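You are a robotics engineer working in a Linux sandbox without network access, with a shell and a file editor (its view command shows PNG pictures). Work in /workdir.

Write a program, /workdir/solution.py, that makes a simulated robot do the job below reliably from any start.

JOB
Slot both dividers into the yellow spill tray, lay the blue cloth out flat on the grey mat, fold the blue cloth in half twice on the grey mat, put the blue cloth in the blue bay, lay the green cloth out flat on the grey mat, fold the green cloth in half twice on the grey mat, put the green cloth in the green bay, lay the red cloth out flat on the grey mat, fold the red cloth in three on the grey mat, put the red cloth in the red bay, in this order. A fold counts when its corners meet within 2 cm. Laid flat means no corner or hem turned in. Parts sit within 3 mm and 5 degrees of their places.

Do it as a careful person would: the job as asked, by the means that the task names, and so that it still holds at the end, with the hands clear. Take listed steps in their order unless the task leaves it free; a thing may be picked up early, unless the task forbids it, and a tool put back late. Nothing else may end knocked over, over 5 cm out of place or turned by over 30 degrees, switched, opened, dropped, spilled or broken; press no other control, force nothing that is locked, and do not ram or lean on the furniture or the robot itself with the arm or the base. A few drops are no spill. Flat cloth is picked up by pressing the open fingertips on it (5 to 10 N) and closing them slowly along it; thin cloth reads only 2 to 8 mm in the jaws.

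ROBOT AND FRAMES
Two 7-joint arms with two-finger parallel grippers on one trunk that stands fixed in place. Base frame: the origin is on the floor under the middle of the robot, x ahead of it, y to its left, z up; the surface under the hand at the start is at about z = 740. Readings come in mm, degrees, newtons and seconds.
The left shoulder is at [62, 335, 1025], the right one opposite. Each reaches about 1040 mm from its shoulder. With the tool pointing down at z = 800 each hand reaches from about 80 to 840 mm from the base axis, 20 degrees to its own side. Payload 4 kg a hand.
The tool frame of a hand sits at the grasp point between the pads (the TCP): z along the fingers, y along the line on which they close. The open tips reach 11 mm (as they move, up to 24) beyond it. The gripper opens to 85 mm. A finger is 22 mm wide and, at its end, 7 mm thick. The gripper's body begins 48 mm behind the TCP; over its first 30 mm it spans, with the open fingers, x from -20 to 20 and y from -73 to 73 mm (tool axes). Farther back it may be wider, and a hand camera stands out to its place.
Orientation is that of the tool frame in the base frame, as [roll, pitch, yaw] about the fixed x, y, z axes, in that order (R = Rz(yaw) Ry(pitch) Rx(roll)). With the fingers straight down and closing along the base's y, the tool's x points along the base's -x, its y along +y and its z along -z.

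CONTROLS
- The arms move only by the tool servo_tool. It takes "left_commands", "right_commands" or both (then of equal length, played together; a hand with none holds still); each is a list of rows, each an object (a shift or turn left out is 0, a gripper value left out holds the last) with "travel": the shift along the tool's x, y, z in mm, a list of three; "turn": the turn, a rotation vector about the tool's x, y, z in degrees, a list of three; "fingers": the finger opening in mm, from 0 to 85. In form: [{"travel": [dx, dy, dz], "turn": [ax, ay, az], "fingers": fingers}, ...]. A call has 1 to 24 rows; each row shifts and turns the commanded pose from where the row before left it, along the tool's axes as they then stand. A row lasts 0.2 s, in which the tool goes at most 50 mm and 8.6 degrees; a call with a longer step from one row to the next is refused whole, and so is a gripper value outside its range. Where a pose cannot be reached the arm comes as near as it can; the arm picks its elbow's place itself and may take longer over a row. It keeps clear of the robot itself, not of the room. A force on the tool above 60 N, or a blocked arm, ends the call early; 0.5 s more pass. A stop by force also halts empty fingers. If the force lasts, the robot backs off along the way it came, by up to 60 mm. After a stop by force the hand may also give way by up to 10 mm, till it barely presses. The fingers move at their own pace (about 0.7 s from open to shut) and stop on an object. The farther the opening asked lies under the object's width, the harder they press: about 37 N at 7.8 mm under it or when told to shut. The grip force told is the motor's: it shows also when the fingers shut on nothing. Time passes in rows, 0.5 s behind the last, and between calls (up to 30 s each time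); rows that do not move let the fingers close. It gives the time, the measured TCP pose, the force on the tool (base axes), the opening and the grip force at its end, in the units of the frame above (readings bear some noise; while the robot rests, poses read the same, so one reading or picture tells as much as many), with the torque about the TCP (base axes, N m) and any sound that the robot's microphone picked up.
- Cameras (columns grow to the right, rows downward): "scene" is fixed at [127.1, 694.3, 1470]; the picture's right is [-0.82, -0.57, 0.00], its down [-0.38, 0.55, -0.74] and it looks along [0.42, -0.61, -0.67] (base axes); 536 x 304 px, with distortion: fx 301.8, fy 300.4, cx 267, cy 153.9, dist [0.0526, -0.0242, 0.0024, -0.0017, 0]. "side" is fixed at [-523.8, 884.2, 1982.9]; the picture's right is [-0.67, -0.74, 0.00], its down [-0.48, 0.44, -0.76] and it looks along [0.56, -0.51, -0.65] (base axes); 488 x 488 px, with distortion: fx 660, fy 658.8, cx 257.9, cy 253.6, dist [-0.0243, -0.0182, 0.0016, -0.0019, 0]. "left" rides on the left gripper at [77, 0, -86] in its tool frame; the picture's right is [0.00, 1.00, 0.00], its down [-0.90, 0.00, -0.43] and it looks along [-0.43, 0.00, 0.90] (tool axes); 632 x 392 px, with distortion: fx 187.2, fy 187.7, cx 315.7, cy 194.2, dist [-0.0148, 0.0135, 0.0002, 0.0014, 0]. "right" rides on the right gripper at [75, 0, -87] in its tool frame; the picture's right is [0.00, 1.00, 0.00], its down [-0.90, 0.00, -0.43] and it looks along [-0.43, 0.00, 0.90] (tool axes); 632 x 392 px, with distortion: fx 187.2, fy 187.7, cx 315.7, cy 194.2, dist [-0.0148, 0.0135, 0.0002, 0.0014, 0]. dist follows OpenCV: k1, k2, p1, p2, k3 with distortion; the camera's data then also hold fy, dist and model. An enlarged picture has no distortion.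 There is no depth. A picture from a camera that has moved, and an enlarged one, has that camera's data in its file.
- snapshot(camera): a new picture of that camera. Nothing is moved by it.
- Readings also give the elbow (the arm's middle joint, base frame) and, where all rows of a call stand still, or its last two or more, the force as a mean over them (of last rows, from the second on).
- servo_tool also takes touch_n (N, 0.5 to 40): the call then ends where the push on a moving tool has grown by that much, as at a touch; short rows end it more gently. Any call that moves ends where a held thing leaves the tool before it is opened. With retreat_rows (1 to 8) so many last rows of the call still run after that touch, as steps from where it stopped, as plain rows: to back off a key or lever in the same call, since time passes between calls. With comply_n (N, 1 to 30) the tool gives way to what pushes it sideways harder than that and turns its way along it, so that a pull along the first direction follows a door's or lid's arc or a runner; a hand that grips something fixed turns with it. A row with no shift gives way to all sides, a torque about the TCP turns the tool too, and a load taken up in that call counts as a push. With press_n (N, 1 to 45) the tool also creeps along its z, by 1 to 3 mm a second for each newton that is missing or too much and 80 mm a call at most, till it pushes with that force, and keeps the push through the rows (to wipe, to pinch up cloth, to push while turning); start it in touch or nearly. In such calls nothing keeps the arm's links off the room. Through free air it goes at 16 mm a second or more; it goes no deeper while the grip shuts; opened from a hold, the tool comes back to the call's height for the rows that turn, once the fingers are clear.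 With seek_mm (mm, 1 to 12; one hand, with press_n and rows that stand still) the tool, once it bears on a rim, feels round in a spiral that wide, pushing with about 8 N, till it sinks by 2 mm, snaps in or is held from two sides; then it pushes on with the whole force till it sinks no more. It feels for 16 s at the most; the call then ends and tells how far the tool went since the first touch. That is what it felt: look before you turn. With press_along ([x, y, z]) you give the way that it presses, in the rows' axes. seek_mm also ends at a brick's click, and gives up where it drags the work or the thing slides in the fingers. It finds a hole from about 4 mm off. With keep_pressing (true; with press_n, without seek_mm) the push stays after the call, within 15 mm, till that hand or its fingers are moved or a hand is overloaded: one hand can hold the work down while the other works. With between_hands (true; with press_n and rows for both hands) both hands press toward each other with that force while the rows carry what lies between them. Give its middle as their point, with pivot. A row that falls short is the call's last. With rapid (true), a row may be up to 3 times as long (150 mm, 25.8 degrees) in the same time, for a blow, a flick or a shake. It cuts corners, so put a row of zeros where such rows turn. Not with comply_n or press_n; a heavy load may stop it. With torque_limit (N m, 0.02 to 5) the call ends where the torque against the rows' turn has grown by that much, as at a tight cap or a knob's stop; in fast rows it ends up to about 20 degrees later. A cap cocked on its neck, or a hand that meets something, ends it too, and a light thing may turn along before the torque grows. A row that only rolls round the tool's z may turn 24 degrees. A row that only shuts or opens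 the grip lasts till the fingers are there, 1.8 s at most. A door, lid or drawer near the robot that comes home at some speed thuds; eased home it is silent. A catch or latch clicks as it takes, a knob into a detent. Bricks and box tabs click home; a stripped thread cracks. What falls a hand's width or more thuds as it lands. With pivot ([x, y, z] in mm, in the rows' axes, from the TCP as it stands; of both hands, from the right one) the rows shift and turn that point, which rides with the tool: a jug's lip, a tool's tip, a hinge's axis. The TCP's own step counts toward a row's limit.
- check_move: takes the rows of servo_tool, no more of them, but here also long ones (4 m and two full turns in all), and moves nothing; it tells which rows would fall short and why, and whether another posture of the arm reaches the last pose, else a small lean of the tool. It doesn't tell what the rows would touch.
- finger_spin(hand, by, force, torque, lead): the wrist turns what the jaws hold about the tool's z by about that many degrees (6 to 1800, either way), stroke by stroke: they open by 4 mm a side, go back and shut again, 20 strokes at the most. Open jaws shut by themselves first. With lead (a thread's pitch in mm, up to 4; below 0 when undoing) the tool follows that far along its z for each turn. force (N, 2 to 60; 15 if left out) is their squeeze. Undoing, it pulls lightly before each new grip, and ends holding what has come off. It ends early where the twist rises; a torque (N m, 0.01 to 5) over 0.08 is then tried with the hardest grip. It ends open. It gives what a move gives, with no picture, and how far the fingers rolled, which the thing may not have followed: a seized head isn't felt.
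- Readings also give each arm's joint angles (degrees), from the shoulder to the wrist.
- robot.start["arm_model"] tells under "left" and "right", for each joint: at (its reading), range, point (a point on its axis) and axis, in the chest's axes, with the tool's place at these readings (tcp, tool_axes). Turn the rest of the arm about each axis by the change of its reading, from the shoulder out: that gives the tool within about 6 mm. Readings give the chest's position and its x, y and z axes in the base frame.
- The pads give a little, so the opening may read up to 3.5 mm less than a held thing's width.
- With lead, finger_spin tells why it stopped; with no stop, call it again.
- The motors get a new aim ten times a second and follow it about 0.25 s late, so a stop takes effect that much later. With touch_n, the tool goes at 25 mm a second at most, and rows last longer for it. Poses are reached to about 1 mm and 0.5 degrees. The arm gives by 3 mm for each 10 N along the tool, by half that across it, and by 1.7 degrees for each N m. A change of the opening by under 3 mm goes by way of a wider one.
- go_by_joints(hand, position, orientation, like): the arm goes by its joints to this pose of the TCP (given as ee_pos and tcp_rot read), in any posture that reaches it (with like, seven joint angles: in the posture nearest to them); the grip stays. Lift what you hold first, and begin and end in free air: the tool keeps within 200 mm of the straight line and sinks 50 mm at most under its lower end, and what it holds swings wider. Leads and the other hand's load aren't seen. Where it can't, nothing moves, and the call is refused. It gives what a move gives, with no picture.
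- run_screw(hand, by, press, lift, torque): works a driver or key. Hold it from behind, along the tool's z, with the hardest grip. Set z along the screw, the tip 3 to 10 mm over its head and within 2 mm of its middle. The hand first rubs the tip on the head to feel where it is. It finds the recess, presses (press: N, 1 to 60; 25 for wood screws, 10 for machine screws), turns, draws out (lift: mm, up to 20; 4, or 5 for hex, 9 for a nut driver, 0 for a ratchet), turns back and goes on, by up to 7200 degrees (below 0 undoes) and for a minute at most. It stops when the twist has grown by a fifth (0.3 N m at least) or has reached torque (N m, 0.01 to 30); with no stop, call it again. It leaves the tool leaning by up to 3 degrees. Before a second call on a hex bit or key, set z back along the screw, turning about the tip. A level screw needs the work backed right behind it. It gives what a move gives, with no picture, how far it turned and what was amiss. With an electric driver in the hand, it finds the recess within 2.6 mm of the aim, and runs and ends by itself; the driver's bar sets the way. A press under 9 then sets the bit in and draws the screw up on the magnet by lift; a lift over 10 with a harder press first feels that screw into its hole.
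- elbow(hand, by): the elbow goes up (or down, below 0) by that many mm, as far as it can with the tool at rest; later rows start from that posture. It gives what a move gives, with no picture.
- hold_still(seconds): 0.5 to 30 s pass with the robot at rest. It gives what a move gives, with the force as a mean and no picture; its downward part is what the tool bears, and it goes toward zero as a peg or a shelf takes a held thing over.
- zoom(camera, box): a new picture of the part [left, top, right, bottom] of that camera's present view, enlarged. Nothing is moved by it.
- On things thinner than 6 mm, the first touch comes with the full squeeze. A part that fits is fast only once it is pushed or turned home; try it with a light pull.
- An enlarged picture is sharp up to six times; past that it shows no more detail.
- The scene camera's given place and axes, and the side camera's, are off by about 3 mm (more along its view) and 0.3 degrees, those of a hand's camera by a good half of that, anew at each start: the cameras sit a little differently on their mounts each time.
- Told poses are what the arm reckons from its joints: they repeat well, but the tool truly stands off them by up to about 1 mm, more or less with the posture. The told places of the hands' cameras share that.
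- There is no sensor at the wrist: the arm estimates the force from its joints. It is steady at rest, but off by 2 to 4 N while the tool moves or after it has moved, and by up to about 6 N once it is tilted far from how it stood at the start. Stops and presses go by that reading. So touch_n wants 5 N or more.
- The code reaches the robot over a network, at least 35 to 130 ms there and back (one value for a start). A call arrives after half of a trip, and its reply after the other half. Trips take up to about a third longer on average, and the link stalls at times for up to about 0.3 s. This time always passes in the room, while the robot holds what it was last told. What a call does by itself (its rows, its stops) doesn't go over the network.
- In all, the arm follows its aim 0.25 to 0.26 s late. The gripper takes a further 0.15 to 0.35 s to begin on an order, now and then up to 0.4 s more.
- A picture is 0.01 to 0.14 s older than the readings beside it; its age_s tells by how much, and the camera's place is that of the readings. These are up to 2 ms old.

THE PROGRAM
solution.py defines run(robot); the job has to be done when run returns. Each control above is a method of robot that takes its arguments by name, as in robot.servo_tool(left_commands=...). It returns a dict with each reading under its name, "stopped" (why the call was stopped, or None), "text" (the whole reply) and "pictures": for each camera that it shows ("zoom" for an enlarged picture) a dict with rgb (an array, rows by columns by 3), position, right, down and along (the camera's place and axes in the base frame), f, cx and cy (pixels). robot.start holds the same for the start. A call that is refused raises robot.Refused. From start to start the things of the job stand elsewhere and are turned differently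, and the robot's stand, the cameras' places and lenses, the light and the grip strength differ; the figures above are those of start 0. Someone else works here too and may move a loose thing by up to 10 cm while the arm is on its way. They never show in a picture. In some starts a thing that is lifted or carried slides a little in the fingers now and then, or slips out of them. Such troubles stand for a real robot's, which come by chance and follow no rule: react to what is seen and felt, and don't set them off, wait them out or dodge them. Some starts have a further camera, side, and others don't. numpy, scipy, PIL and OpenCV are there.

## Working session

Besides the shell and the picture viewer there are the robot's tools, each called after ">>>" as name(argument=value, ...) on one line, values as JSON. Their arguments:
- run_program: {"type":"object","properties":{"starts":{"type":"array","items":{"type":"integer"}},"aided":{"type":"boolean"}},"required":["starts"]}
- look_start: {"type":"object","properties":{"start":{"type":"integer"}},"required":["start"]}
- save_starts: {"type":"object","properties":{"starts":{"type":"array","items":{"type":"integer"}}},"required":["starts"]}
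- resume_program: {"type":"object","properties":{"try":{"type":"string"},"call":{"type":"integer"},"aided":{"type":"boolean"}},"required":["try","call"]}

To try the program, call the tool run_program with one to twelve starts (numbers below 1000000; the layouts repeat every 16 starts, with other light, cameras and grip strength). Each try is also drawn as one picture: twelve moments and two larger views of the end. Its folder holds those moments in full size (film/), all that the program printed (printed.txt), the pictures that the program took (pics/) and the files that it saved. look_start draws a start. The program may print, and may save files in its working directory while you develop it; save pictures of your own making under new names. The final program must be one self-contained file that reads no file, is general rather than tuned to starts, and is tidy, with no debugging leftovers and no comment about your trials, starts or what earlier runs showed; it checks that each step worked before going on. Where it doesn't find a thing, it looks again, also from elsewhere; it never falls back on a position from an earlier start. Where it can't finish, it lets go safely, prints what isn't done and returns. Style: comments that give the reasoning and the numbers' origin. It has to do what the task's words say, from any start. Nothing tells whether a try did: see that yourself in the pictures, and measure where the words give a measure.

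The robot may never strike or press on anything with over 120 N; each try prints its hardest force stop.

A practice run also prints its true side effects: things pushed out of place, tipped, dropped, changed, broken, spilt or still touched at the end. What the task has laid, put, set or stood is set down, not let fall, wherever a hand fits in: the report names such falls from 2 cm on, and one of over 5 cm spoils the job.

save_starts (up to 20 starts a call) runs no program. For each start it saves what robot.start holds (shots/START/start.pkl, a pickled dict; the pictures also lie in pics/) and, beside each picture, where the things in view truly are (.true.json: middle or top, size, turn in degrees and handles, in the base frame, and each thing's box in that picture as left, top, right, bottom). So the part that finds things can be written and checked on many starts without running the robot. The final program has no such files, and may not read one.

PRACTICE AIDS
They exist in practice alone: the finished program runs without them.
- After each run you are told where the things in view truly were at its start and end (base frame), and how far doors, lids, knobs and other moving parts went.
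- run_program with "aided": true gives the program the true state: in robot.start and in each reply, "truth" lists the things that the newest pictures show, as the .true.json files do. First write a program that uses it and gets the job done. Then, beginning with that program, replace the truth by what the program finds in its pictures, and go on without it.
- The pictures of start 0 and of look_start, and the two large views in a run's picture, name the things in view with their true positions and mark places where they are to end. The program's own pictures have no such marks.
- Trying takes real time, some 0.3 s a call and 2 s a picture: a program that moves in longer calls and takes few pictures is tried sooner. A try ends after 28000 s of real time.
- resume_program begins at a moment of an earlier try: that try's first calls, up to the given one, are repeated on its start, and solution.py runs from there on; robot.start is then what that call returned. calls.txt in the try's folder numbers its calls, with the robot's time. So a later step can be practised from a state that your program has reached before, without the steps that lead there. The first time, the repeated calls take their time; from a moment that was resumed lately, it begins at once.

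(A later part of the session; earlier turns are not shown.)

```bash
cd /workdir; cat dev/b_cloth_see.py dev/c_room.py
```

```text
# ---------------------------------------------------------------- seeing cloth

def tints(rgb):
    """Log colour ratios red/green and blue/green, with the cast of the white and grey surfaces taken out."""
    logs = np.log(cv2.GaussianBlur(rgb.astype(np.float32), (0, 0), 0.7) + 6)
    ratios = np.stack([logs[..., 0] - logs[..., 1], logs[..., 2] - logs[..., 1]], -1)
    plain = (np.abs(ratios) < 0.3).all(-1) & (rgb[..., 1] > 60) & (rgb.max(-1) < 250)
    return ratios - (np.median(ratios[plain], axis=0) if plain.sum() > 100 else 0)


def colour_strength(rgb, colour):
    """How strongly each pixel shows the colour: near 0 on table and mat, near 1 on the thing."""
    red, blue = np.moveaxis(tints(rgb), -1, 0)
    if colour == 'blue':
        return np.minimum((blue - red) / 1.1, np.minimum(-red / 0.45, blue / 0.25))
    if colour == 'green':
        return np.minimum(-red / 0.6, -blue / 0.35)
    if colour == 'red':
        return np.minimum(red / 0.85, (red + 2 * blue) / 0.6)
    return np.minimum(-blue / 0.8, (red + 0.3) / 0.3) * (red < -blue)


def resample(points, spacing):
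    closed = np.vstack([points, points[:1]])
    run = vec(0, np.cumsum(np.linalg.norm(np.diff(closed, axis=0), axis=1)))
    at = np.linspace(0, run[-1], max(int(run[-1] / spacing), 8), endpoint=False)
    return np.stack([np.interp(at, run, closed[:, k]) for k in (0, 1)], -1)


def fit_line(points):
    """Middle, direction (first point to last) and greatest deviation of the best line."""
    middle = points.mean(0)
    direction = np.linalg.svd(points - middle, full_matrices=False)[2][0]
    direction = direction * np.sign(direction @ (points[-1] - points[0]) + 1e-9)
    return middle, direction, np.abs((points - middle) @ normal(direction)).max()


def crossing(p, u, q, v):
    return p + u * ((q - p) @ normal(v)) / (u @ normal(v) + 1e-12)


class Shape:
    """A cloth's outline on the table: points 1 mm apart, counter-clockwise seen from above."""

    def __init__(self, plan, mask, mat):
        self.plan, self.mask = plan, mask
        contour = max(cv2.findContours(mask.astype(np.uint8), cv2.RETR_EXTERNAL, cv2.CHAIN_APPROX_NONE)[0], key=len)
        points = ndimage.gaussian_filter1d(plan.to_mm(contour[:, 0]), 1.2, axis=0, mode='wrap')
        area = cv2.contourArea(points.astype(np.float32), True)
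        self.outline = resample(points if area > 0 else points[::-1], 1.)
        self.area = abs(area)
        self.centre = plan.xy[mask].mean(0)
        tangent = np.roll(self.outline, -6, 0) - np.roll(self.outline, 6, 0)
        self.inward = np.stack([-tangent[:, 1], tangent[:, 0]], -1) / (np.linalg.norm(tangent, axis=1)[:, None] + 1e-9)
        self.shadow = self._shadow(mat)
        self.whole = plan.seen[ndimage.binary_dilation(mask, iterations=3)].all()
        self.corners = self._corners()
        self.quad = self._quad()
        self.sides = np.linalg.norm(np.roll(self.quad, -1, 0) - self.quad, axis=1)
        self.missing = np.linalg.norm(self.outline - self.quad[:, None], axis=2).min(1)

    def brightness(self, grid):
        return sample(self.plan.pic, np.dstack([grid, np.full(grid.shape[:2], self.plan.z)]))[0].astype(float).sum(-1) + 1

    def _shadow(self, mat):
        """How much darker the ground is just beside the outline than 15 mm out. A single layer
        lying flat casts next to no shadow; a fold stands some mm high and does."""
        off_mat = (np.abs(self.plan.xy - mat[:2]) - MAT / 2).max(-1)
        grey = self.plan.rgb.astype(float).sum(-1) + 1
        free = self.plan.seen & (ndimage.distance_transform_edt(~self.mask) * self.plan.cell > 12)
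        inside, outside = (grey[free & (np.abs(off_mat - d) < 4)] for d in (-9, 9))
        darker = np.median(inside) / np.median(outside) if min(len(inside), len(outside)) > 200 else 1.
        grid = self.outline[:, None] - vec(2.5, 3.5, 4.5, 14, 16, 18)[:, None] * self.inward[:, None]
        off_mat = (np.abs(grid - mat[:2]) - MAT / 2).max(-1)
        grey = self.brightness(grid) / np.where(off_mat < 0, darker, 1)
        shadow = 1 - grey[:, :3].mean(1) / np.median(grey[:, 3:], axis=1)
        # At the mat's border the ground's own brightness is in doubt.
        shadow[(np.abs(off_mat[:, [1, 4]]) < 4).any(1)] = 0.04
        return ndimage.median_filter(shadow, 21, mode='wrap')

    def span(self, index, start, end):
        return np.arange(index + start, index + end, np.sign(end - start)) % len(self.outline)

    def bend(self, reach):
        before, after = self.outline - np.roll(self.outline, reach, 0), np.roll(self.outline, -reach, 0) - self.outline
        return np.degrees(np.arctan2(before[:, 0] * after[:, 1] - before[:, 1] * after[:, 0], (before * after).sum(1)))

    def _corners(self):
        """The outline's convex corners. The cloth's own are sharp right angles that cast no shadow;
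        where a fold meets a hem, one side has a shadow or the angle is another."""
        bend = self.bend(8)
        turning = bend + self.bend(4)
        found = []
        for i in np.flatnonzero((turning == ndimage.maximum_filter1d(turning, 21, mode='wrap')) & (bend > 28)):
            (p, u, _), (q, v, _) = (fit_line(self.outline[self.span(i, 3 * w, 22 * w)]) for w in (-1, 1))
            tip = crossing(p, u, q, v)
            if norm(tip - self.outline[i]) > 12:
                tip = self.outline[i]
            angle = np.degrees(np.arccos(np.clip(u @ v, -1, 1)))
            blunt = np.linalg.norm(self.outline[self.span(i, -6, 7)] - tip, axis=1).min()
            shadow = max(self.shadow[(i + 17 * w) % len(bend)] for w in (-1, 1))
            hems = {}
            for w in (-1, 1):
                way = self.span(i, 12 * w, 330 * w)
                ends = (np.abs(bend[way]) > 24) | (self.shadow[way] > 0.16)
                hems[w] = 12 + int(np.argmax(ends) if ends.any() else len(way))
            doubt = max(abs(angle - 91) / 12, shadow / 0.1, blunt / 2.5, 22 / min(hems.values()))
            found.append(dict(index=i, tip=tip, sides={-1: u, 1: v}, angle=angle, hems=hems, doubt=doubt))
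        return found

    def straights(self):
        """The nearly straight stretches of the outline, as (first index, length, the inner angles at both ends)."""
        count, found = len(self.outline), []
        for start, end in itertools.permutations([c['index'] for c in self.corners], 2):
            length = (end - start) % count
            if 130 < length < count / 2:
                _, direction, bow = fit_line(self.outline[self.span(start, 12, length - 12)])
                beyond = (self.outline[(start - 45) % count] - self.outline[start], self.outline[(end + 45) % count] - self.outline[end])
                if bow < 9 and norm(self.outline[end] - self.outline[start]) > length - 14:
                    found.append((start, length, [abs(wrap(heading(v) - heading(w * direction))) for v, w in zip(beyond, (1, -1))]))
        return found

    def _quad(self):
        """The four-sided figure that the middle parts of the outline's sides span, counter-clockwise."""
        quad = cv2.boxPoints(cv2.minAreaRect(self.outline.astype(np.float32))).astype(float)
        quad = quad if cv2.contourArea(quad.astype(np.float32), True) > 0 else quad[::-1]
        lines = []
        for a, b in zip(quad, np.roll(quad, -1, 0)):
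            run, depth = (self.outline - a) @ unit(b - a) / norm(b - a), (self.outline - a) @ normal(unit(b - a))
            points = self.outline[(np.abs(run - 0.5) < 0.38) & (depth < 30) & (self.inward @ normal(unit(b - a)) > 0.7)]
            if len(points) < 20:
                return quad
            line = cv2.fitLine(points.astype(np.float32), cv2.DIST_HUBER, 1., 0.01, 0.01)[:, 0].astype(float)
            lines.append((line[2:], line[:2]))
        return np.array([crossing(*lines[k - 1], *lines[k]) for k in range(4)])

    def edge(self, direction):
        """The quad's corners, beginning with the two of the side that faces this way."""
        return np.roll(self.quad, -int(np.argmax((self.quad + np.roll(self.quad, -1, 0)) @ direction)), 0)

    def extent(self, direction):
        """How far the outline spans along the side that faces this way, and square to it."""
        a, b = self.edge(direction)[:2]
        return np.ptp(self.outline @ np.column_stack([unit(b - a), normal(unit(b - a))]), axis=0)


def find_cloth(pic, colour, centre, mat, keep_out=None):
    """The largest patch of the colour round the centre, or None. keep_out masks places by their xy."""
    plan = Plan(pic, centre[:2] - 300, centre[:2] + 300, centre[2], 0.5)
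    mask = (plan.map(colour_strength(pic['rgb'], colour)) > 0.42) & plan.seen
    if keep_out is not None:
        mask &= ~keep_out(plan.xy)
    mask = cv2.morphologyEx(mask.astype(np.uint8), cv2.MORPH_CLOSE, np.ones((5, 5)))
    labels, count = ndimage.label(ndimage.binary_fill_holes(mask))
    if not count:
        return None
    sizes = np.bincount(labels.ravel())[1:] * plan.cell ** 2
    # Even a tight heap covers a tenth of the cloth's area.
    return Shape(plan, labels == sizes.argmax() + 1, mat) if sizes.max() > 3000 else None


# ---------------------------------------------------------------- the workplace

class Room:
    """Where the mat, the tray and its bays are, and how the hands go about above them."""

    def __init__(self, rig):
        self.rig = rig
        self.mat = self.tray = None
        self.labels = {}

    # -- going about

    def park(self, hand):
        """Beside the mat, out of the other hand's way and view."""
        middle = 0 if self.mat is None else self.mat[1]
        return vec(420, middle + (340 if hand == 'left' else -380), TABLE + 220), hand_down(0)

    def travel(self, poses, fingers=None):
        """Go to the poses through free air; a hand with none is parked."""
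        rig = self.rig
        poses = {h: poses.get(h) or self.park(h) for h in HANDS}
        ways = {h: [pose] for h, pose in poses.items()}
        # Hands that are close together part before they turn, and turn before they come together.
        for end in ({h: (rig.pos(h), rig.rot(h)) for h in HANDS}, poses):
            between = (end['left'][0] - end['right'][0])[:2]
            if norm(between) < 200:
                for h, side in zip(HANDS, (1, -1)):
                    pos, rot = end[h]
                    places = [pos + vec(side * (a * unit(between) + b * Y), 20) for a, b in ((50, 50), (25, 70), (0, 70), (0, 0))]
                    ways[h].insert(-1, (next((p for p in places if rig.reaches(h, p, rot)), pos), rot))
        return rig.move(ways, fingers=fingers)

    def present(self, hand, pose):
        """Bring the hand's camera to a view. The elbows wander as the arms work, and are put back up here."""
        poses = {h: pose if h == hand else self.park(h) for h in HANDS}
        self.travel(poses)
        for h in HANDS:
            if abs(self.rig.reply[h + '_joint angles'][2]) > 25:
                self.rig.reset_posture(h, *poses[h])

    def approach(self, poses, fingers):
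        """Come down on the poses from above. Tells whether the hands got there."""
        rig = self.rig
        self.travel({h: (vec(pos[:2], max(pos[2], TABLE + 96)), rot) for h, (pos, rot) in poses.items()}, fingers)
        if any(norm((rig.pos(h) - pos)[:2]) > 8 for h, (pos, _) in poses.items()):
            return False
        rig.move(poses)
        return all(norm((rig.pos(h) - pos)[:2]) < 8 for h, (pos, _) in poses.items())

    # -- looking about

    def search(self, spot, near):
        """What spot(picture) finds in the wide views over the table, beginning at `near`; one by one."""
        views = [vec(x, y) for x in (420, 600, 790) for y in (-250, 230)]
        for point in [vec(near)] + sorted(views, key=lambda p: norm(p - near)):
            hand = 'left' if point[1] > -60 else 'right'
            try:
                self.present(hand, self.rig.view_pose(hand, vec(point, TABLE), 450, 0))
            except Trouble:
                continue
            found = spot(self.rig.wide_view(hand))
            if found is not None:
                yield found

    def view_mat(self, place, side):
        self.present('left', self.rig.view_pose('left', vec(place[:2], MAT_TOP), 400, side))
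        return spot_mat(self.rig.close_up('left', ring(place, 215, MAT_TOP)))

    def find_mat(self):
        """Two opposite views give the mat's true place, and so the error of the camera that is to measure the cloths."""
        rig = self.rig
        for place in self.search(spot_mat, vec(self.tray[0], self.tray[1] + TRAY[1])):
            first, second = (self.view_mat(place, rig.outward('left', place) + side) for side in (-90, 90))
            if first is not None and second is not None and norm(first - second) < 20:
                self.mat = (first + second)[:2] / 2
                rig.trim['left'] = rig.rot('left').T @ (vec(self.mat, MAT_TOP) - second)
                return
        raise Trouble('the mat is not to be seen')

    def view_tray(self, place, side):
        """A picture of the whole tray from above, and the tray's place by it (None if it isn't there)."""
        rig = self.rig
        self.present('right', rig.view_pose('right', vec(place[:2], RIM), 360, side))
        pic = rig.close_up('right', block(place, vec(TRAY + 24, 0), RIM))
        guess = spot_tray(pic)
        place, share = fit_tray(pic, place if guess is None else guess)
        return pic, place[:3] if share > 0.7 else None

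    def find_tray(self):
        """The camera sits a mm or two off its told place, which cancels between two opposite views.
        Returns the last picture and the tray's place as that shows it."""
        known = [] if self.tray is None else [self.tray]
        for place in itertools.chain(known, self.search(spot_tray, known[0][:2] if known else vec(450, -250))):
            first = self.view_tray(place, -90)[1]
            if first is not None:
                pic, second = self.view_tray(first, 90)
                if second is not None and norm(first - second) < 12:
                    self.tray = (first + second) / 2
                    return pic, second
        raise Trouble('the tray is not to be seen')

    def read_labels(self, pic, seen):
        """Each bay has a label of its colour in its middle."""
        plan = Plan(pic, seen[:2] - TRAY / 2, seen[:2] + TRAY / 2, FLOOR, 1.)
        for colour in CLOTHS:
            points = largest_patch(plan, ndimage.binary_fill_holes(plan.map(colour_strength(pic['rgb'], colour)) > 0.42), 1000)
            if points is None:
                raise Trouble('the %s bay is not to be seen' % colour)
            self.labels[colour] = (points.mean(0) - seen[:2]) @ turn_about(UP, seen[2])[:2, :2]

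    def in_tray(self, offset, tray=None):
        tray = self.tray if tray is None else tray
        return tray[:2] + turn_about(UP, tray[2])[:2, :2] @ offset

    def over_tray(self, xy):
        return (np.abs((xy - self.tray[:2]) @ turn_about(UP, self.tray[2])[:2, :2]) < TRAY / 2 + 4).all(-1)

    def survey(self):
        for h in HANDS:
            self.rig.reset_posture(h, *self.park(h))
        self.read_labels(*self.find_tray())
        self.find_mat()
```

```bash
cd /workdir; cat dev/x22.py; echo ------; cat dev/x18.py; echo -----; cat dev/x16.py; echo -----; cat dev/dbg.py dev/xlib.py dev/xroom.py dev/xdiv.py; echo ----; cat dev/ops.py dev/show.py dev/seq.py dev/trace.py
```

```text
def quick_room(rig):
    room = Room(rig); room.mat = vec(TRUTH['grey mat']['top'][:2]); room.tray = vec(room.mat + (30, -350), 0)
    room.labels = {'blue': vec(-85, 67), 'green': vec(85, 67), 'red': vec(0, -83)}
    return room
def edge_point(s, side):
    a, b, c, d = s.edge(side); e = unit(b - a); m = (a + b) / 2
    near = (np.abs((s.outline - m) @ e) < 25) & (np.abs((s.outline - m) @ normal(e)) < 30)
    return m + normal(e) * np.median((s.outline[near] - m) @ normal(e)), e
def push_back(C, s, side, by):
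    rig = C.rig; m, e = edge_point(s, side); g = pleat(m + 22 * normal(e), e); g.lean, g.lean_cost = 16, 1
    jobs, _ = C.plan([(0, {h: (g, [])}, None) for h in HANDS]); h = next(iter(jobs))
    C.room.approach({h: (jobs[h][1][0][0] + 4 * UP, jobs[h][1][0][1])}, {h: 70})
    rig.play({h: [{}] * 6}, press_n=5)
    rig.play({h: [{'travel': (rig.rot(h).T @ vec(normal(e) * by / 4, 0)).tolist()}] * 4}, press_n=5)
    rig.move({h: (rig.pos(h) + 60 * UP, None)})
def halve2(C, s, side, ahead, inset=5.5, lean=24):
    rig = C.rig; m, e = edge_point(s, side); n = normal(e); sp, _ = edge_point(s, -side)
    a, b, c, d = s.edge(side); hang = norm(b - a) / 2 - 32
    O = pleat(m + (inset + 11 * np.cos(np.radians(lean))) * n, e); O.lean, O.lean_cost, O.width = lean, 5, 68.
    S = pleat(sp - 12 * n, e); S.lean, S.lean_cost, S.width = -8, .3, 68.
    def track(g):
        end = g.point + (hang / 2 - 10) * ahead
        return [(g.point, hang + 35, 0), (end - 1.3 * hang * ahead, hang + 35, 0)] + [
            (end - k * hang * ahead, 6 + z * hang, 0, slant, heading(-ahead)) for k, z, slant in ((1.0, 0.93, 0), (0.6, 0.6, 10), (0.2, 0.25, 30), (0, 0.03, 30))]
    O.slant_cost = S.slant_cost = .1
    jobs, _ = C.plan([(0, dict(zip(order, ((O, track(O)), (S, track(S))))), None) for order in (HANDS, HANDS[::-1])])
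    if not C.pinch(jobs): return
    peek(rig, 'shut', hands=list(jobs))
    rig.move({h: (rig.pos(h) + 30 * UP, None) for h in jobs}); peek(rig, 'low', hands=list(jobs)[:1]); C.carry(jobs, 25, 1, 3); peek(rig, 'up', point=vec(m, 800), hands=list(jobs))
    C.carry(jobs, 25, 3); C.withdraw(jobs)
def run(robot):
    rig = make_rig(robot); room = quick_room(rig); C = Cloth(rig, room, 'blue'); C.place = room.mat; PEEK[0] = 'none'
    op('begin blue'); s = C.look(170, 3)
    op('push'); push_back(C, s, X, 16); s = C.look(170, 1)
    op('fold4'); halve2(C, s, X, -Y); s = C.look(170, 5)
    profiles(rig, room, s, [('left', -90)], 'side')
------
def run(robot):
    rig = make_rig(robot); room = Room(rig); CUR[0] = None; n = startno()
    op('survey'); room.survey(); LIMIT[0] = 230; P['halve'] = n // 3 % 2 == 1
    c = list(CLOTHS)[n % 3]
    op('begin ' + c); C = Cloth(rig, room, c); CUR[0] = c
    try: C.put_away()
    except Trouble as e: log('!! TROUBLE', e)
    room.travel({})
-----
def run(robot):
    rig = make_rig(robot); room = Room(rig); CUR[0] = None
    try:
        op('survey'); room.survey(); log('DIV trim', rig.trim['left'])
        for d in dividers(rig, room): d.slot_in()
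        log('DIV DONE')
    except Trouble as e: log('DIV TROUBLE', e); print(e); return
    for c in CLOTHS:
        if rig.reply['time_s'] > 800: break
        op('begin ' + c); C = Cloth(rig, room, c); CUR[0] = c
        try: C.put_away()
        except Trouble as e: log('!! TROUBLE', e); print(e); break
    room.travel({})
-----

# ======== DEV ONLY
import pickle, time, os, re, traceback, glob, json
np.set_printoptions(precision=1, suppress=True, linewidth=200)
TRUTH = {}; T0 = time.time(); NPIC = [0]; TAG = ['']
LOG = open('log.txt', 'w')
def log(*a):
    print('%4.0f' % (time.time() - T0), *a, file=LOG, flush=True)
_call = Rig.call
def call(self, control, **kw):
    r = _call(self, control, **kw)
    self.n = getattr(self, 'n', 0) + 1
    for t in r.get('truth') or []: TRUTH[t['name']] = t
    ex = [l for l in r['text'].split('\n') if not l.startswith(('left_', 'right_', 'chest', 'time_s', 'taken', 'stops so')) and 'joints allow' not in l and 'of its own' not in l and 'hardest press' not in l]
    if control in ('zoom', 'snapshot'):
        pic = list(r['pictures'].values())[0]
        pickle.dump(dict(pic=pic, truth=r.get('truth'), tag=TAG[0], reply={k: v for k, v in self.reply.items() if k not in ('pictures', 'text', 'truth')}), open('p%03d.pkl' % self.n, 'wb'))
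        log('#%d' % self.n, control, kw['camera'], TAG[0])
    else:
        hs = [h for h in HANDS if h + '_commands' in kw or kw.get('hand') == h]
        log('#%d' % self.n, 't=%.1f' % r['time_s'], {k: v for k, v in kw.items() if 'commands' not in k and k not in ('position', 'orientation', 'like')} or '', *['%s p=%s F=%s gap=%s q=%s' % (h[0].upper(), self.pos(h), self.force(h), self.gap(h), np.round(r[h + '_joint angles']).astype(int)) for h in hs], ('!! ' + ' | '.join(ex)) if ex else '')
    return r
Rig.call = call
def dev_start(robot):
    if 'arm_model' not in robot.start:
        log('resumed', list(robot.start))
    for t in robot.start.get('truth') or []: TRUTH[t['name']] = t
    log(os.getcwd())
def tc(c): return np.array(TRUTH[c + ' cloth']['own_corners'], float)
def grasp_pose(rig, h, xy, closing, z, prefer=None):
    out = rig.outward(h, xy)
    prefer = out if prefer is None else prefer
    side = prefer + wrap(closing + 90 - prefer, 180)
    for lean in (0, 6, 12, 18, 24, 30):
        rot = hand_down(side, lean, out)
        pos = vec(xy, z) - 24 * rot[:, 2]
        if rig.reaches(h, pos, rot): return pos, rot
    raise Trouble('reach')
def pinch(rig, spec, width=40, force=7, prefer={}, z=741, lean=None):
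    G = {h: grasp_pose(rig, h, xy, c, z, prefer.get(h)) for h, (xy, c) in spec.items()}
    if lean:
        G = {h: (p + 24 * r[:, 2] - 24 * (tipped(*lean) @ r)[:, 2] + [0, 0, 11 * np.sin(np.radians(abs(lean[0])))], tipped(*lean) @ r) for h, (p, r) in G.items()}
    rig.move({h: [(vec(p[:2], max(830, min(rig.pos(h)[2], 880))), r), (p + [0, 0, 2], r)] for h, (p, r) in G.items()}, fingers=width)
    rig.set_fingers(spec, *[width] * 6, press_n=force)
    rig.play({h: [{'fingers': 0., 'travel': [0, 0, .01]}] + [{'travel': [0, 0, .01]}] * 4 for h in spec}, press_n=force)
def look(rig, c, X, half=190, h='left'):
    o = 'right' if h == 'left' else 'left'
    rig.move({h: rig.view_pose(h, X, 400, 0), o: (vec(X[0], X[1] - 280 * (1 if o == 'right' else -1), 930), hand_down(0))}, fingers=85)
    p = rig.close_up(h, ring(X, half, 741)); K = tc(c); log(c, K.tolist(), TRUTH[c + ' cloth']['lies_open'], TRUTH[c + ' cloth']['top_z'], 'edges', np.linalg.norm(K - np.roll(K, 1, 0), axis=1))
    return p
def intool(rig, c, hs):
    K = tc(c)
    log('   corner in tool', *['%s %s' % (h, rig.rot(h).T @ (K[np.argmin(np.linalg.norm(K - rig.pos(h), axis=1))] - rig.pos(h))) for h in hs])
def startno(): return int(re.findall(r'\d+', os.getcwd())[-1])
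def state(c, shape=None):
    K = tc(c); log('STATE', TRUTH[c + ' cloth']['lies_open'], TRUTH[c + ' cloth']['top_z'], 'edges', np.linalg.norm(K - np.roll(K, 1, 0), axis=1).round(), 'diag', round(norm(K[0] - K[2])), round(norm(K[1] - K[3])), K.astype(int).tolist())
    if shape: log('SEEN', round(shape.area), shape.sides.round(), shape.missing.round(), shape.quad.round().astype(int).tolist(), 'EXT', shape.extent(X).round())
def op(s):
    TAG[0] = s; log('OP', s)
def make_rig(robot):
    dev_start(robot)
    if robot.start['time_s'] < 0.5: return Rig(robot)
    class S: pass
    s = S(); s.start = pickle.load(open('/workdir/shots/%d/start.pkl' % int(re.findall(r'start(\d+)', os.getcwd())[-1]), 'rb'))
    rig = Rig(s); rig.robot, rig.reply = robot, robot.start
    for f in glob.glob('/workdir/shots/%d/pics/*.true.json' % int(re.findall(r'start(\d+)', os.getcwd())[-1])):
        for t in json.load(open(f))['things']: TRUTH.setdefault(t['name'], t)
    return rig
def variant():
    n = 0
    while True:
        try: os.close(os.open('/tmp/var%d' % n, os.O_CREAT | os.O_EXCL)); return n
        except FileExistsError: n += 1

SIZES = CLOTHS
def hook(cls, name, before=None, after=None):
    f = getattr(cls, name)
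    def g(self, *a, **k):
        if before: before(self, *a, **k)
        r = f(self, *a, **k)
        if after: after(self, r, *a, **k)
        return r
    setattr(cls, name, g)
hook(Cloth, 'look', after=lambda s, r, *a, **k: state(s.colour, r))
hook(Cloth, 'plan', after=lambda s, r, *a: log('PLAN', r and [(h, round(np.degrees(np.arccos(min(-p[0][1][2, 2], 1))))) for h, (g, p) in r[0].items()], r and [round(np.degrees(np.arccos(min(-p[-1][1][2, 2], 1)))) for h, (g, p) in r[0].items()]))
hook(Cloth, 'lay', before=lambda s, g, d, hem: op('lay%d%s' % (d, 'W' if hem else '')))
hook(Cloth, 'drag_out', before=lambda s, *a: op('single'))
hook(Cloth, 'halve', before=lambda s, a: op('fold1'))
hook(Cloth, 'fold', before=lambda s, a, b, c, d, layers, *r: op('fold%d' % layers))
hook(Cloth, 'deliver', before=lambda s, *a: op('stow'))
hook(Cloth, 'seen_in_bay', after=lambda s, r: (state(s.colour, r), log('BAY', (tc(s.colour)[:, :2] - TRUTH[s.colour + ' bay']['top'][:2]).astype(int).tolist(), true('spill tray'))))
hook(Cloth, 'carry', after=lambda s, r, jobs, *a: intool(s.rig, s.colour, list(jobs)))

def peek(rig, name, point=None, radius=150, hands=()):
    """dev pictures: scene zoom round a point, and zooms of the fingertips"""
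    old = TAG[0]; TAG[0] = name
    if point is not None:
        cam = SCENE[0]; uv = project(cam, np.vstack([ring(point, radius, point[2] - 40), ring(point, radius * .6, point[2] + 60)]))
        c = (uv.min(0) + uv.max(0)) / 2; hh = max(np.ptp(uv[:, 1]) / 2, np.ptp(uv[:, 0]) / 2 / 1.76); half = vec(hh * 1.76, hh)
        c = np.clip(c, half, vec(cam['rgb'].shape[1::-1]) - half)
        rig.call('zoom', camera='scene', box=np.round(vec(c - half, c + half)).astype(int).tolist())
    for h in hands:
        p = rig.pos(h) + 20 * rig.rot(h)[:, 2]
        rig.close_up(h, np.array([p + 55 * s * a for s in (1, -1) for a in rig.rot(h).T[:2]]))
    TAG[0] = old
SCENE = [None]
_mk = make_rig
def make_rig(robot):
    rig = _mk(robot)
    st = robot.start if robot.start['time_s'] < 0.5 else pickle.load(open('/workdir/shots/%d/start.pkl' % (int(re.findall(r'start(\d+)', os.getcwd())[-1])), 'rb'))
    SCENE[0] = st['pictures']['scene']
    return rig

def profile(rig, room, point, toward, hand='left', radius=75, elev=22, dist=190, tag='prof'):
    """dev: low view looking along the heading `toward`; fingers below the view"""
    for el in (elev, elev + 8, elev + 16, elev + 24):
        d = vec(np.cos(np.radians(el)) * along(toward), -np.sin(np.radians(el)))
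        for up in (0, 10, 20):
            rot = hand_down(toward + 180, 90 - el - 25 + up, toward) if up < 100 else None
            pos = point - dist * d - rot @ rig.mount[hand]['position']
            if rig.reaches(hand, pos, rot) and pos[2] > 775:
                rig.move({hand: [(pos + 80 * UP, rot), (pos, rot)]}, fingers=85)
                old = TAG[0]; TAG[0] = tag
                rig.close_up(hand, np.array([point + s * vec(radius * normal(along(toward)), 15) for s in (1, -1)])); TAG[0] = old
                rig.move({hand: (pos + 100 * UP, None)})
                return
    log('no profile')
def side_pose(rig, hand, point, toward, el=28, dist=300):
    for e in (el, el + 8, el + 16, el + 24):
        d = vec(np.cos(np.radians(e)) * along(toward), -np.sin(np.radians(e)))
        for up in (5, -5, -15):
            for flip in (0, 180):
                rot = hand_down(toward + flip, 90 - e + (up if flip == 0 else -25 - up), toward)
                pos = point - dist * d - rot @ rig.mount[hand]['position']
                if rig.reaches(hand, pos, rot) and pos[2] > 790: return pos, rot
    raise Trouble('no side pose')
def shot(rig, hand, point, radius, tag):
    old = TAG[0]; TAG[0] = tag
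    rig.close_up(hand, np.vstack([ring(point, radius, 741), point + 60 * UP])); TAG[0] = old

CUR = ['blue']
_call2 = Rig.call
def call3(self, control, **kw):
    r = _call2(self, control, **kw)
    if control == 'servo_tool' and CUR[0] and CUR[0] + ' cloth' in TRUTH: log('   K', tc(CUR[0]).astype(int).tolist())
    return r
Rig.call = call3
def profiles(rig, room, s, views, tag):
    """dev: low views of the lying cloth from the left/right"""
    for hand, toward in views:
        pts = s.outline; edge = pts[(pts @ along(toward)).argmin()]
        point = vec(s.centre + along(toward) * ((edge - s.centre) @ along(toward)), 748)
        try: pose = side_pose(rig, hand, point, toward, el=22, dist=280)
        except Trouble: continue
        room.travel({hand: (pose[0] + 60 * UP, pose[1])}, {hand: 85}); rig.move({hand: pose})
        old = TAG[0]; TAG[0] = tag; r = np.ptp(pts @ normal(along(toward))) / 2 + 8
        rig.close_up(hand, np.array([point + k * vec(r * normal(along(toward)), 15) for k in (1, -1)])); TAG[0] = old
        rig.move({hand: (pose[0] + 100 * UP, None)})
PEEK = ['fold[234]', (1, -5, -2)]
def _pk(s, r, jobs, *a):
    if len(a) > 1 and a[1] == -4: log('REGRIP', [s.rig.gap(h) for h in jobs])
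    if re.match(PEEK[0], TAG[0]) and len(a) > 1 and a[1] in PEEK[1]: peek(s.rig, 'ph%d' % a[1], hands=list(jobs))
hook(Cloth, 'carry', after=_pk)
hook(Cloth, 'stretch', after=lambda s, r, jobs, most: log('STRETCH', round(r), round(most), [round(norm(s.rig.force(h))) for h in jobs]))
hook(Cloth, 'pinch', after=lambda s, r, jobs: log('PINCH', [s.rig.gap(h) for h in jobs] if r else 'miss', [round(np.linalg.norm(K0[0][:, :2] - g.point, axis=1).min()) for g, _ in jobs.values()], [int(np.linalg.norm(K0[0][:, :2] - g.point, axis=1).argmin()) for g, _ in jobs.values()]), before=lambda s, jobs: K0.__setitem__(0, tc(s.colour)))
K0 = [None]; LIMIT = [1e9]
def _lim(s, *a):
    if s.rig.reply['time_s'] > LIMIT[0]: raise Trouble('time')
hook(Cloth, 'offers', before=_lim)
hook(Cloth, 'plan', before=lambda s, *a: K0.append(time.process_time()), after=lambda s, *a: (time.process_time() - K0[-1] > 1) and log('SLOWPLAN', time.process_time() - K0[-1]))
def true(name):
    d = TRUTH.get(name)
    return None if d is None else vec(d['centre'], d['yaw'], d['tilt'])
def rel(D):
    t, d = true('spill tray'), true(D.name)
    return 'rel %s yaw %.0f tilt %.0f tray %s' % (vec(d[:2] - t[:2] - D.slot, d[2] - 764), wrap(d[3] - t[3] - 90 - D.turn, 180), d[4], t[[0, 1, 3]])
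hook(Room, 'find_tray', after=lambda s, r: log('DIV tray err', s.tray - true('spill tray')[[0, 1, 3]] - [0, 0, 90]))
hook(Room, 'find_mat', after=lambda s, r: log('DIV mat err', s.mat - TRUTH['grey mat']['top'][:2], s.labels))
hook(Divider, 'locate', before=lambda s, *a: op('locate ' + s.name), after=lambda s, r, *a: log('DIV locate err', vec(r[:2] - true(s.name)[:2], wrap(r[2] - true(s.name)[3], 180)), true(s.name)))
hook(Divider, 'still_there', after=lambda s, r, *a: log('DIV there', r, true(s.name)))
hook(Divider, 'take', before=lambda s, *a: op('take'), after=lambda s, r, *a: log('DIV take', r, true(s.name)))
def _g(s, r):
    o = s.rig.pos('right') - s.rig.rot('right') @ s.in_hand[1].T @ s.in_hand[0]
    log('DIV gauge', r, 'hand', s.in_hand[0], 'pitch %.1f' % np.degrees(np.arcsin(s.in_hand[1][2, 0])), 'err', o + 20 * UP - true(s.name)[:3], 'tilt', true(s.name)[4])
hook(Divider, 'gauge', before=lambda s: op('gauge'), after=_g)
hook(Divider, 'insert', before=lambda s, a: op('insert'), after=lambda s, r, a: log('DIV insert', a, r, rel(s)))
hook(Divider, 'press_home', after=lambda s, r: log('DIV home', r, round(s.rig.pos('right')[2] - 60 - TIP - 784, 1), rel(s)))
hook(Divider, 'seen_in_tray', after=lambda s, r: log('DIV seen', r))
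def dividers(rig, room):
    return [Divider(rig, room, 'long divider', 338, (0, -16), 0, 23, 2), Divider(rig, room, 'short divider', 163, (0, 68.5), -90, 0, 0)]
----
import sys,re,json,numpy as np
# one line per start, one field per operation
for d in sys.argv[1:]:
    t=open(d+'/log.txt').read(); print('\n==',d.split('/')[-1],re.findall(r't=([\d.]+)',t)[-1:],end=' ')
    for blk in t.split(' OP ')[1:]:
        name=blk.split('\n')[0]
        if name.startswith(('survey','locate','take','gauge','insert')): continue
        plan=re.findall(r'PLAN (.*)',blk)
        if plan and plan[-1]=="None" and not name.startswith(('fold','stow')) and 'STATE' not in blk: continue
        sq=lambda x: re.sub(r'[\[\] ]','',x)
        gaps=[sq(g)+('@'+sq(k)+':'+sq(dd) if name.startswith(('lay','single')) else '') for g,dd,k in re.findall(r'PINCH (miss|\[.*?\]) (\[.*?\]) (\[.*?\])',blk)]+['s'+x for x in re.findall(r'STRETCH (\d+)',blk)]+['r'+sq(x) for x in re.findall(r'REGRIP (.*)',blk)]
        st=re.findall(r'STATE (\S+) (\S+) .*(\[\[.*\]\])',blk); seen=re.findall(r'SEEN (\d+) (\[.*?\]) (\[.*?\]).*EXT (\[.*?\])',blk)
        pl=''.join(h[0].upper()+n for h,n in re.findall(r"'(\w+)', (\d+)",plan[-1])) or 'NOPLAN' if plan else ''
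        out=[name,pl,*gaps,'>']; nums=lambda x: re.sub(r'[\[\].]','',x).split()
        if st:
            K=np.array(json.loads(st[0][2])); out+=[st[0][0]]
            D=np.sort(np.linalg.norm(K[:,None,:2]-K[:,:2],axis=2)[np.triu_indices(4,1)]).round().astype(int); D3=np.sort(np.linalg.norm(K[:,None]-K,axis=2)[np.triu_indices(4,1)]).round().astype(int)
            if float(st[0][0])>.9 or name.startswith(('fold','stow')): out+=['z',*(K[:,2]-741)]
            if name.startswith(('fold','stow')): out+=['d',*(D[:4] if D[-1]>150 else [D[-1],'3d',D3[-1]])]
            if seen and float(st[0][0])>.85: out+=['|',*nums(seen[0][1]),'m',*nums(seen[0][2])]
            elif seen and name.startswith(('fold','stow')): out+=['| e',*nums(seen[0][3])]
        print('\n  ' if not name.startswith('begin') else '',*out,*['!'+re.sub(r'stopped in row \d+ |the ','',x)[:40] for x in re.findall(r'!! (.*)',blk) if 'held thing' not in x and 'as much as' not in x and 'hardest' not in x],end=';')
print()
import sys,pickle,glob,os; sys.path.insert(0,'/workdir/dev')
from a_core import *
# usage: show.py cols size files...   (map view: far = up, left = left)
cols,size=int(sys.argv[1]),int(sys.argv[2]); ims=[]
for f in sys.argv[3:]:
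    D=pickle.load(open(f,'rb')); p=D['pic']
    if os.environ.get('RAW'):
        im=p['rgb'][...,::-1].copy()
        if p['down'][2]>.7: im=im[::-1,::-1].copy()
        im=cv2.resize(im,(size,size*392//632),interpolation=cv2.INTER_AREA)
    else:
        H,W=p['rgb'].shape[:2]
        ray=p['along']+p['right']*(W/2-p['cx'])/p['f']+p['down']*(H/2-p['cy'])/p['f']
        t=(741-p['position'][2])/ray[2]; c=p['position']+t*ray; half=float(os.environ.get('HALF',0)) or abs(t)*H/p['f']/2*1.05
        pl=Plan(p,c[:2]-half,c[:2]+half,742,2*half/size)
        im=np.ascontiguousarray((pl.rgb*pl.seen[...,None])[:size,:size].transpose(1,0,2)[::-1,::-1,::-1])
        for t in D.get('truth') or []:
            if 'own_corners' in t:
                for k,X in enumerate(np.array(t['own_corners'],float)):
                    X=p['position']+(X-p['position'])*(742-p['position'][2])/(X[2]-p['position'][2])
                    u=pl.to_px(X); q=(int(size-1-u[1]),int(size-1-u[0]))
                    cv2.circle(im,q,6,(0,255,255),1); cv2.putText(im,str(k),(q[0]+6,q[1]-6),0,.45,(0,255,255),1)
    s=f.split('/')[-2].split('_')[-1][5:]+':'+f.split('/')[-1][1:-4]+' '+str(D.get('tag',''))
    cv2.putText(im,s,(3,14),0,0.45,(0,0,0),3);cv2.putText(im,s,(3,14),0,0.45,(255,255,255),1)
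    ims.append(im)
H=max(i.shape[0] for i in ims);W=max(i.shape[1] for i in ims)
m=np.zeros(((len(ims)+cols-1)//cols*H,cols*W,3),np.uint8)
for k,i in enumerate(ims): m[k//cols*H:k//cols*H+i.shape[0],k%cols*W:k%cols*W+i.shape[1]]=i
cv2.imwrite('/tmp/m.png',m)
import sys,re
# seq.py rundirs -> all cloth look pictures in order (padded to n per run)
n=int(sys.argv[1])
for d in sys.argv[2:]:
    out=[]
    for blk in open(d+'/log.txt').read().split(' OP ')[1:]:
        if 'STATE' in blk:
            z=re.findall(r'#(\d+) zoom',blk.split('STATE')[0]); out.append(d+'/p%03d.pkl'%int(z[-1]))
    print(*(out+out[-1:]*n)[:n])
import sys,re,json,numpy as np
# trace.py regex rundirs: held corners (ahead, height) relative to the tips' place at the end of the carry, through the release
for d in sys.argv[2:]:
    for blk in open(d+'/log.txt').read().split(' OP ')[1:]:
        name=blk.split('\n')[0]
        if not re.match(sys.argv[1],name) or 'REGRIP' not in blk: continue
        L=blk.split('\n'); ev=[]
        for i,l in enumerate(L):
            if re.search(r'#\d+ t=',l) and i+1<len(L) and ' K ' in L[i+1]:
                P=[np.array(x.split(),float) for x in re.findall(r'p=\[(.*?)\]',l)]
                ev.append((i,P,np.array(json.loads(L[i+1].split(' K ')[1])),re.findall(r'gap=([\d.]+)',l)))
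        r=[i for i,l in enumerate(L) if 'REGRIP' in l][0]; k=max(j for j,e in enumerate(ev) if e[0]<r)
        seq=ev[k-4:k+4]; 
        if any(len(e[1])!=2 for e in seq): continue
        ahead=(seq[2][1][0]-seq[1][1][0])[:2]; ahead/=np.linalg.norm(ahead)
        for h in (0,1):
            o=seq[0][1][h]; 
            for c in np.flatnonzero(np.linalg.norm(seq[0][2][:,:2]-o[:2],axis=1)<50):
                print(d[-8:],name,h,c,'side%3d'%abs(np.cross(ahead,seq[0][2][c,:2]-o[:2])),*['%4d,%-3d'%((e[2][c,:2]-o[:2])@ahead,e[2][c,2]-741) for e in seq],seq[0][3][h],seq[3][3][h])
```

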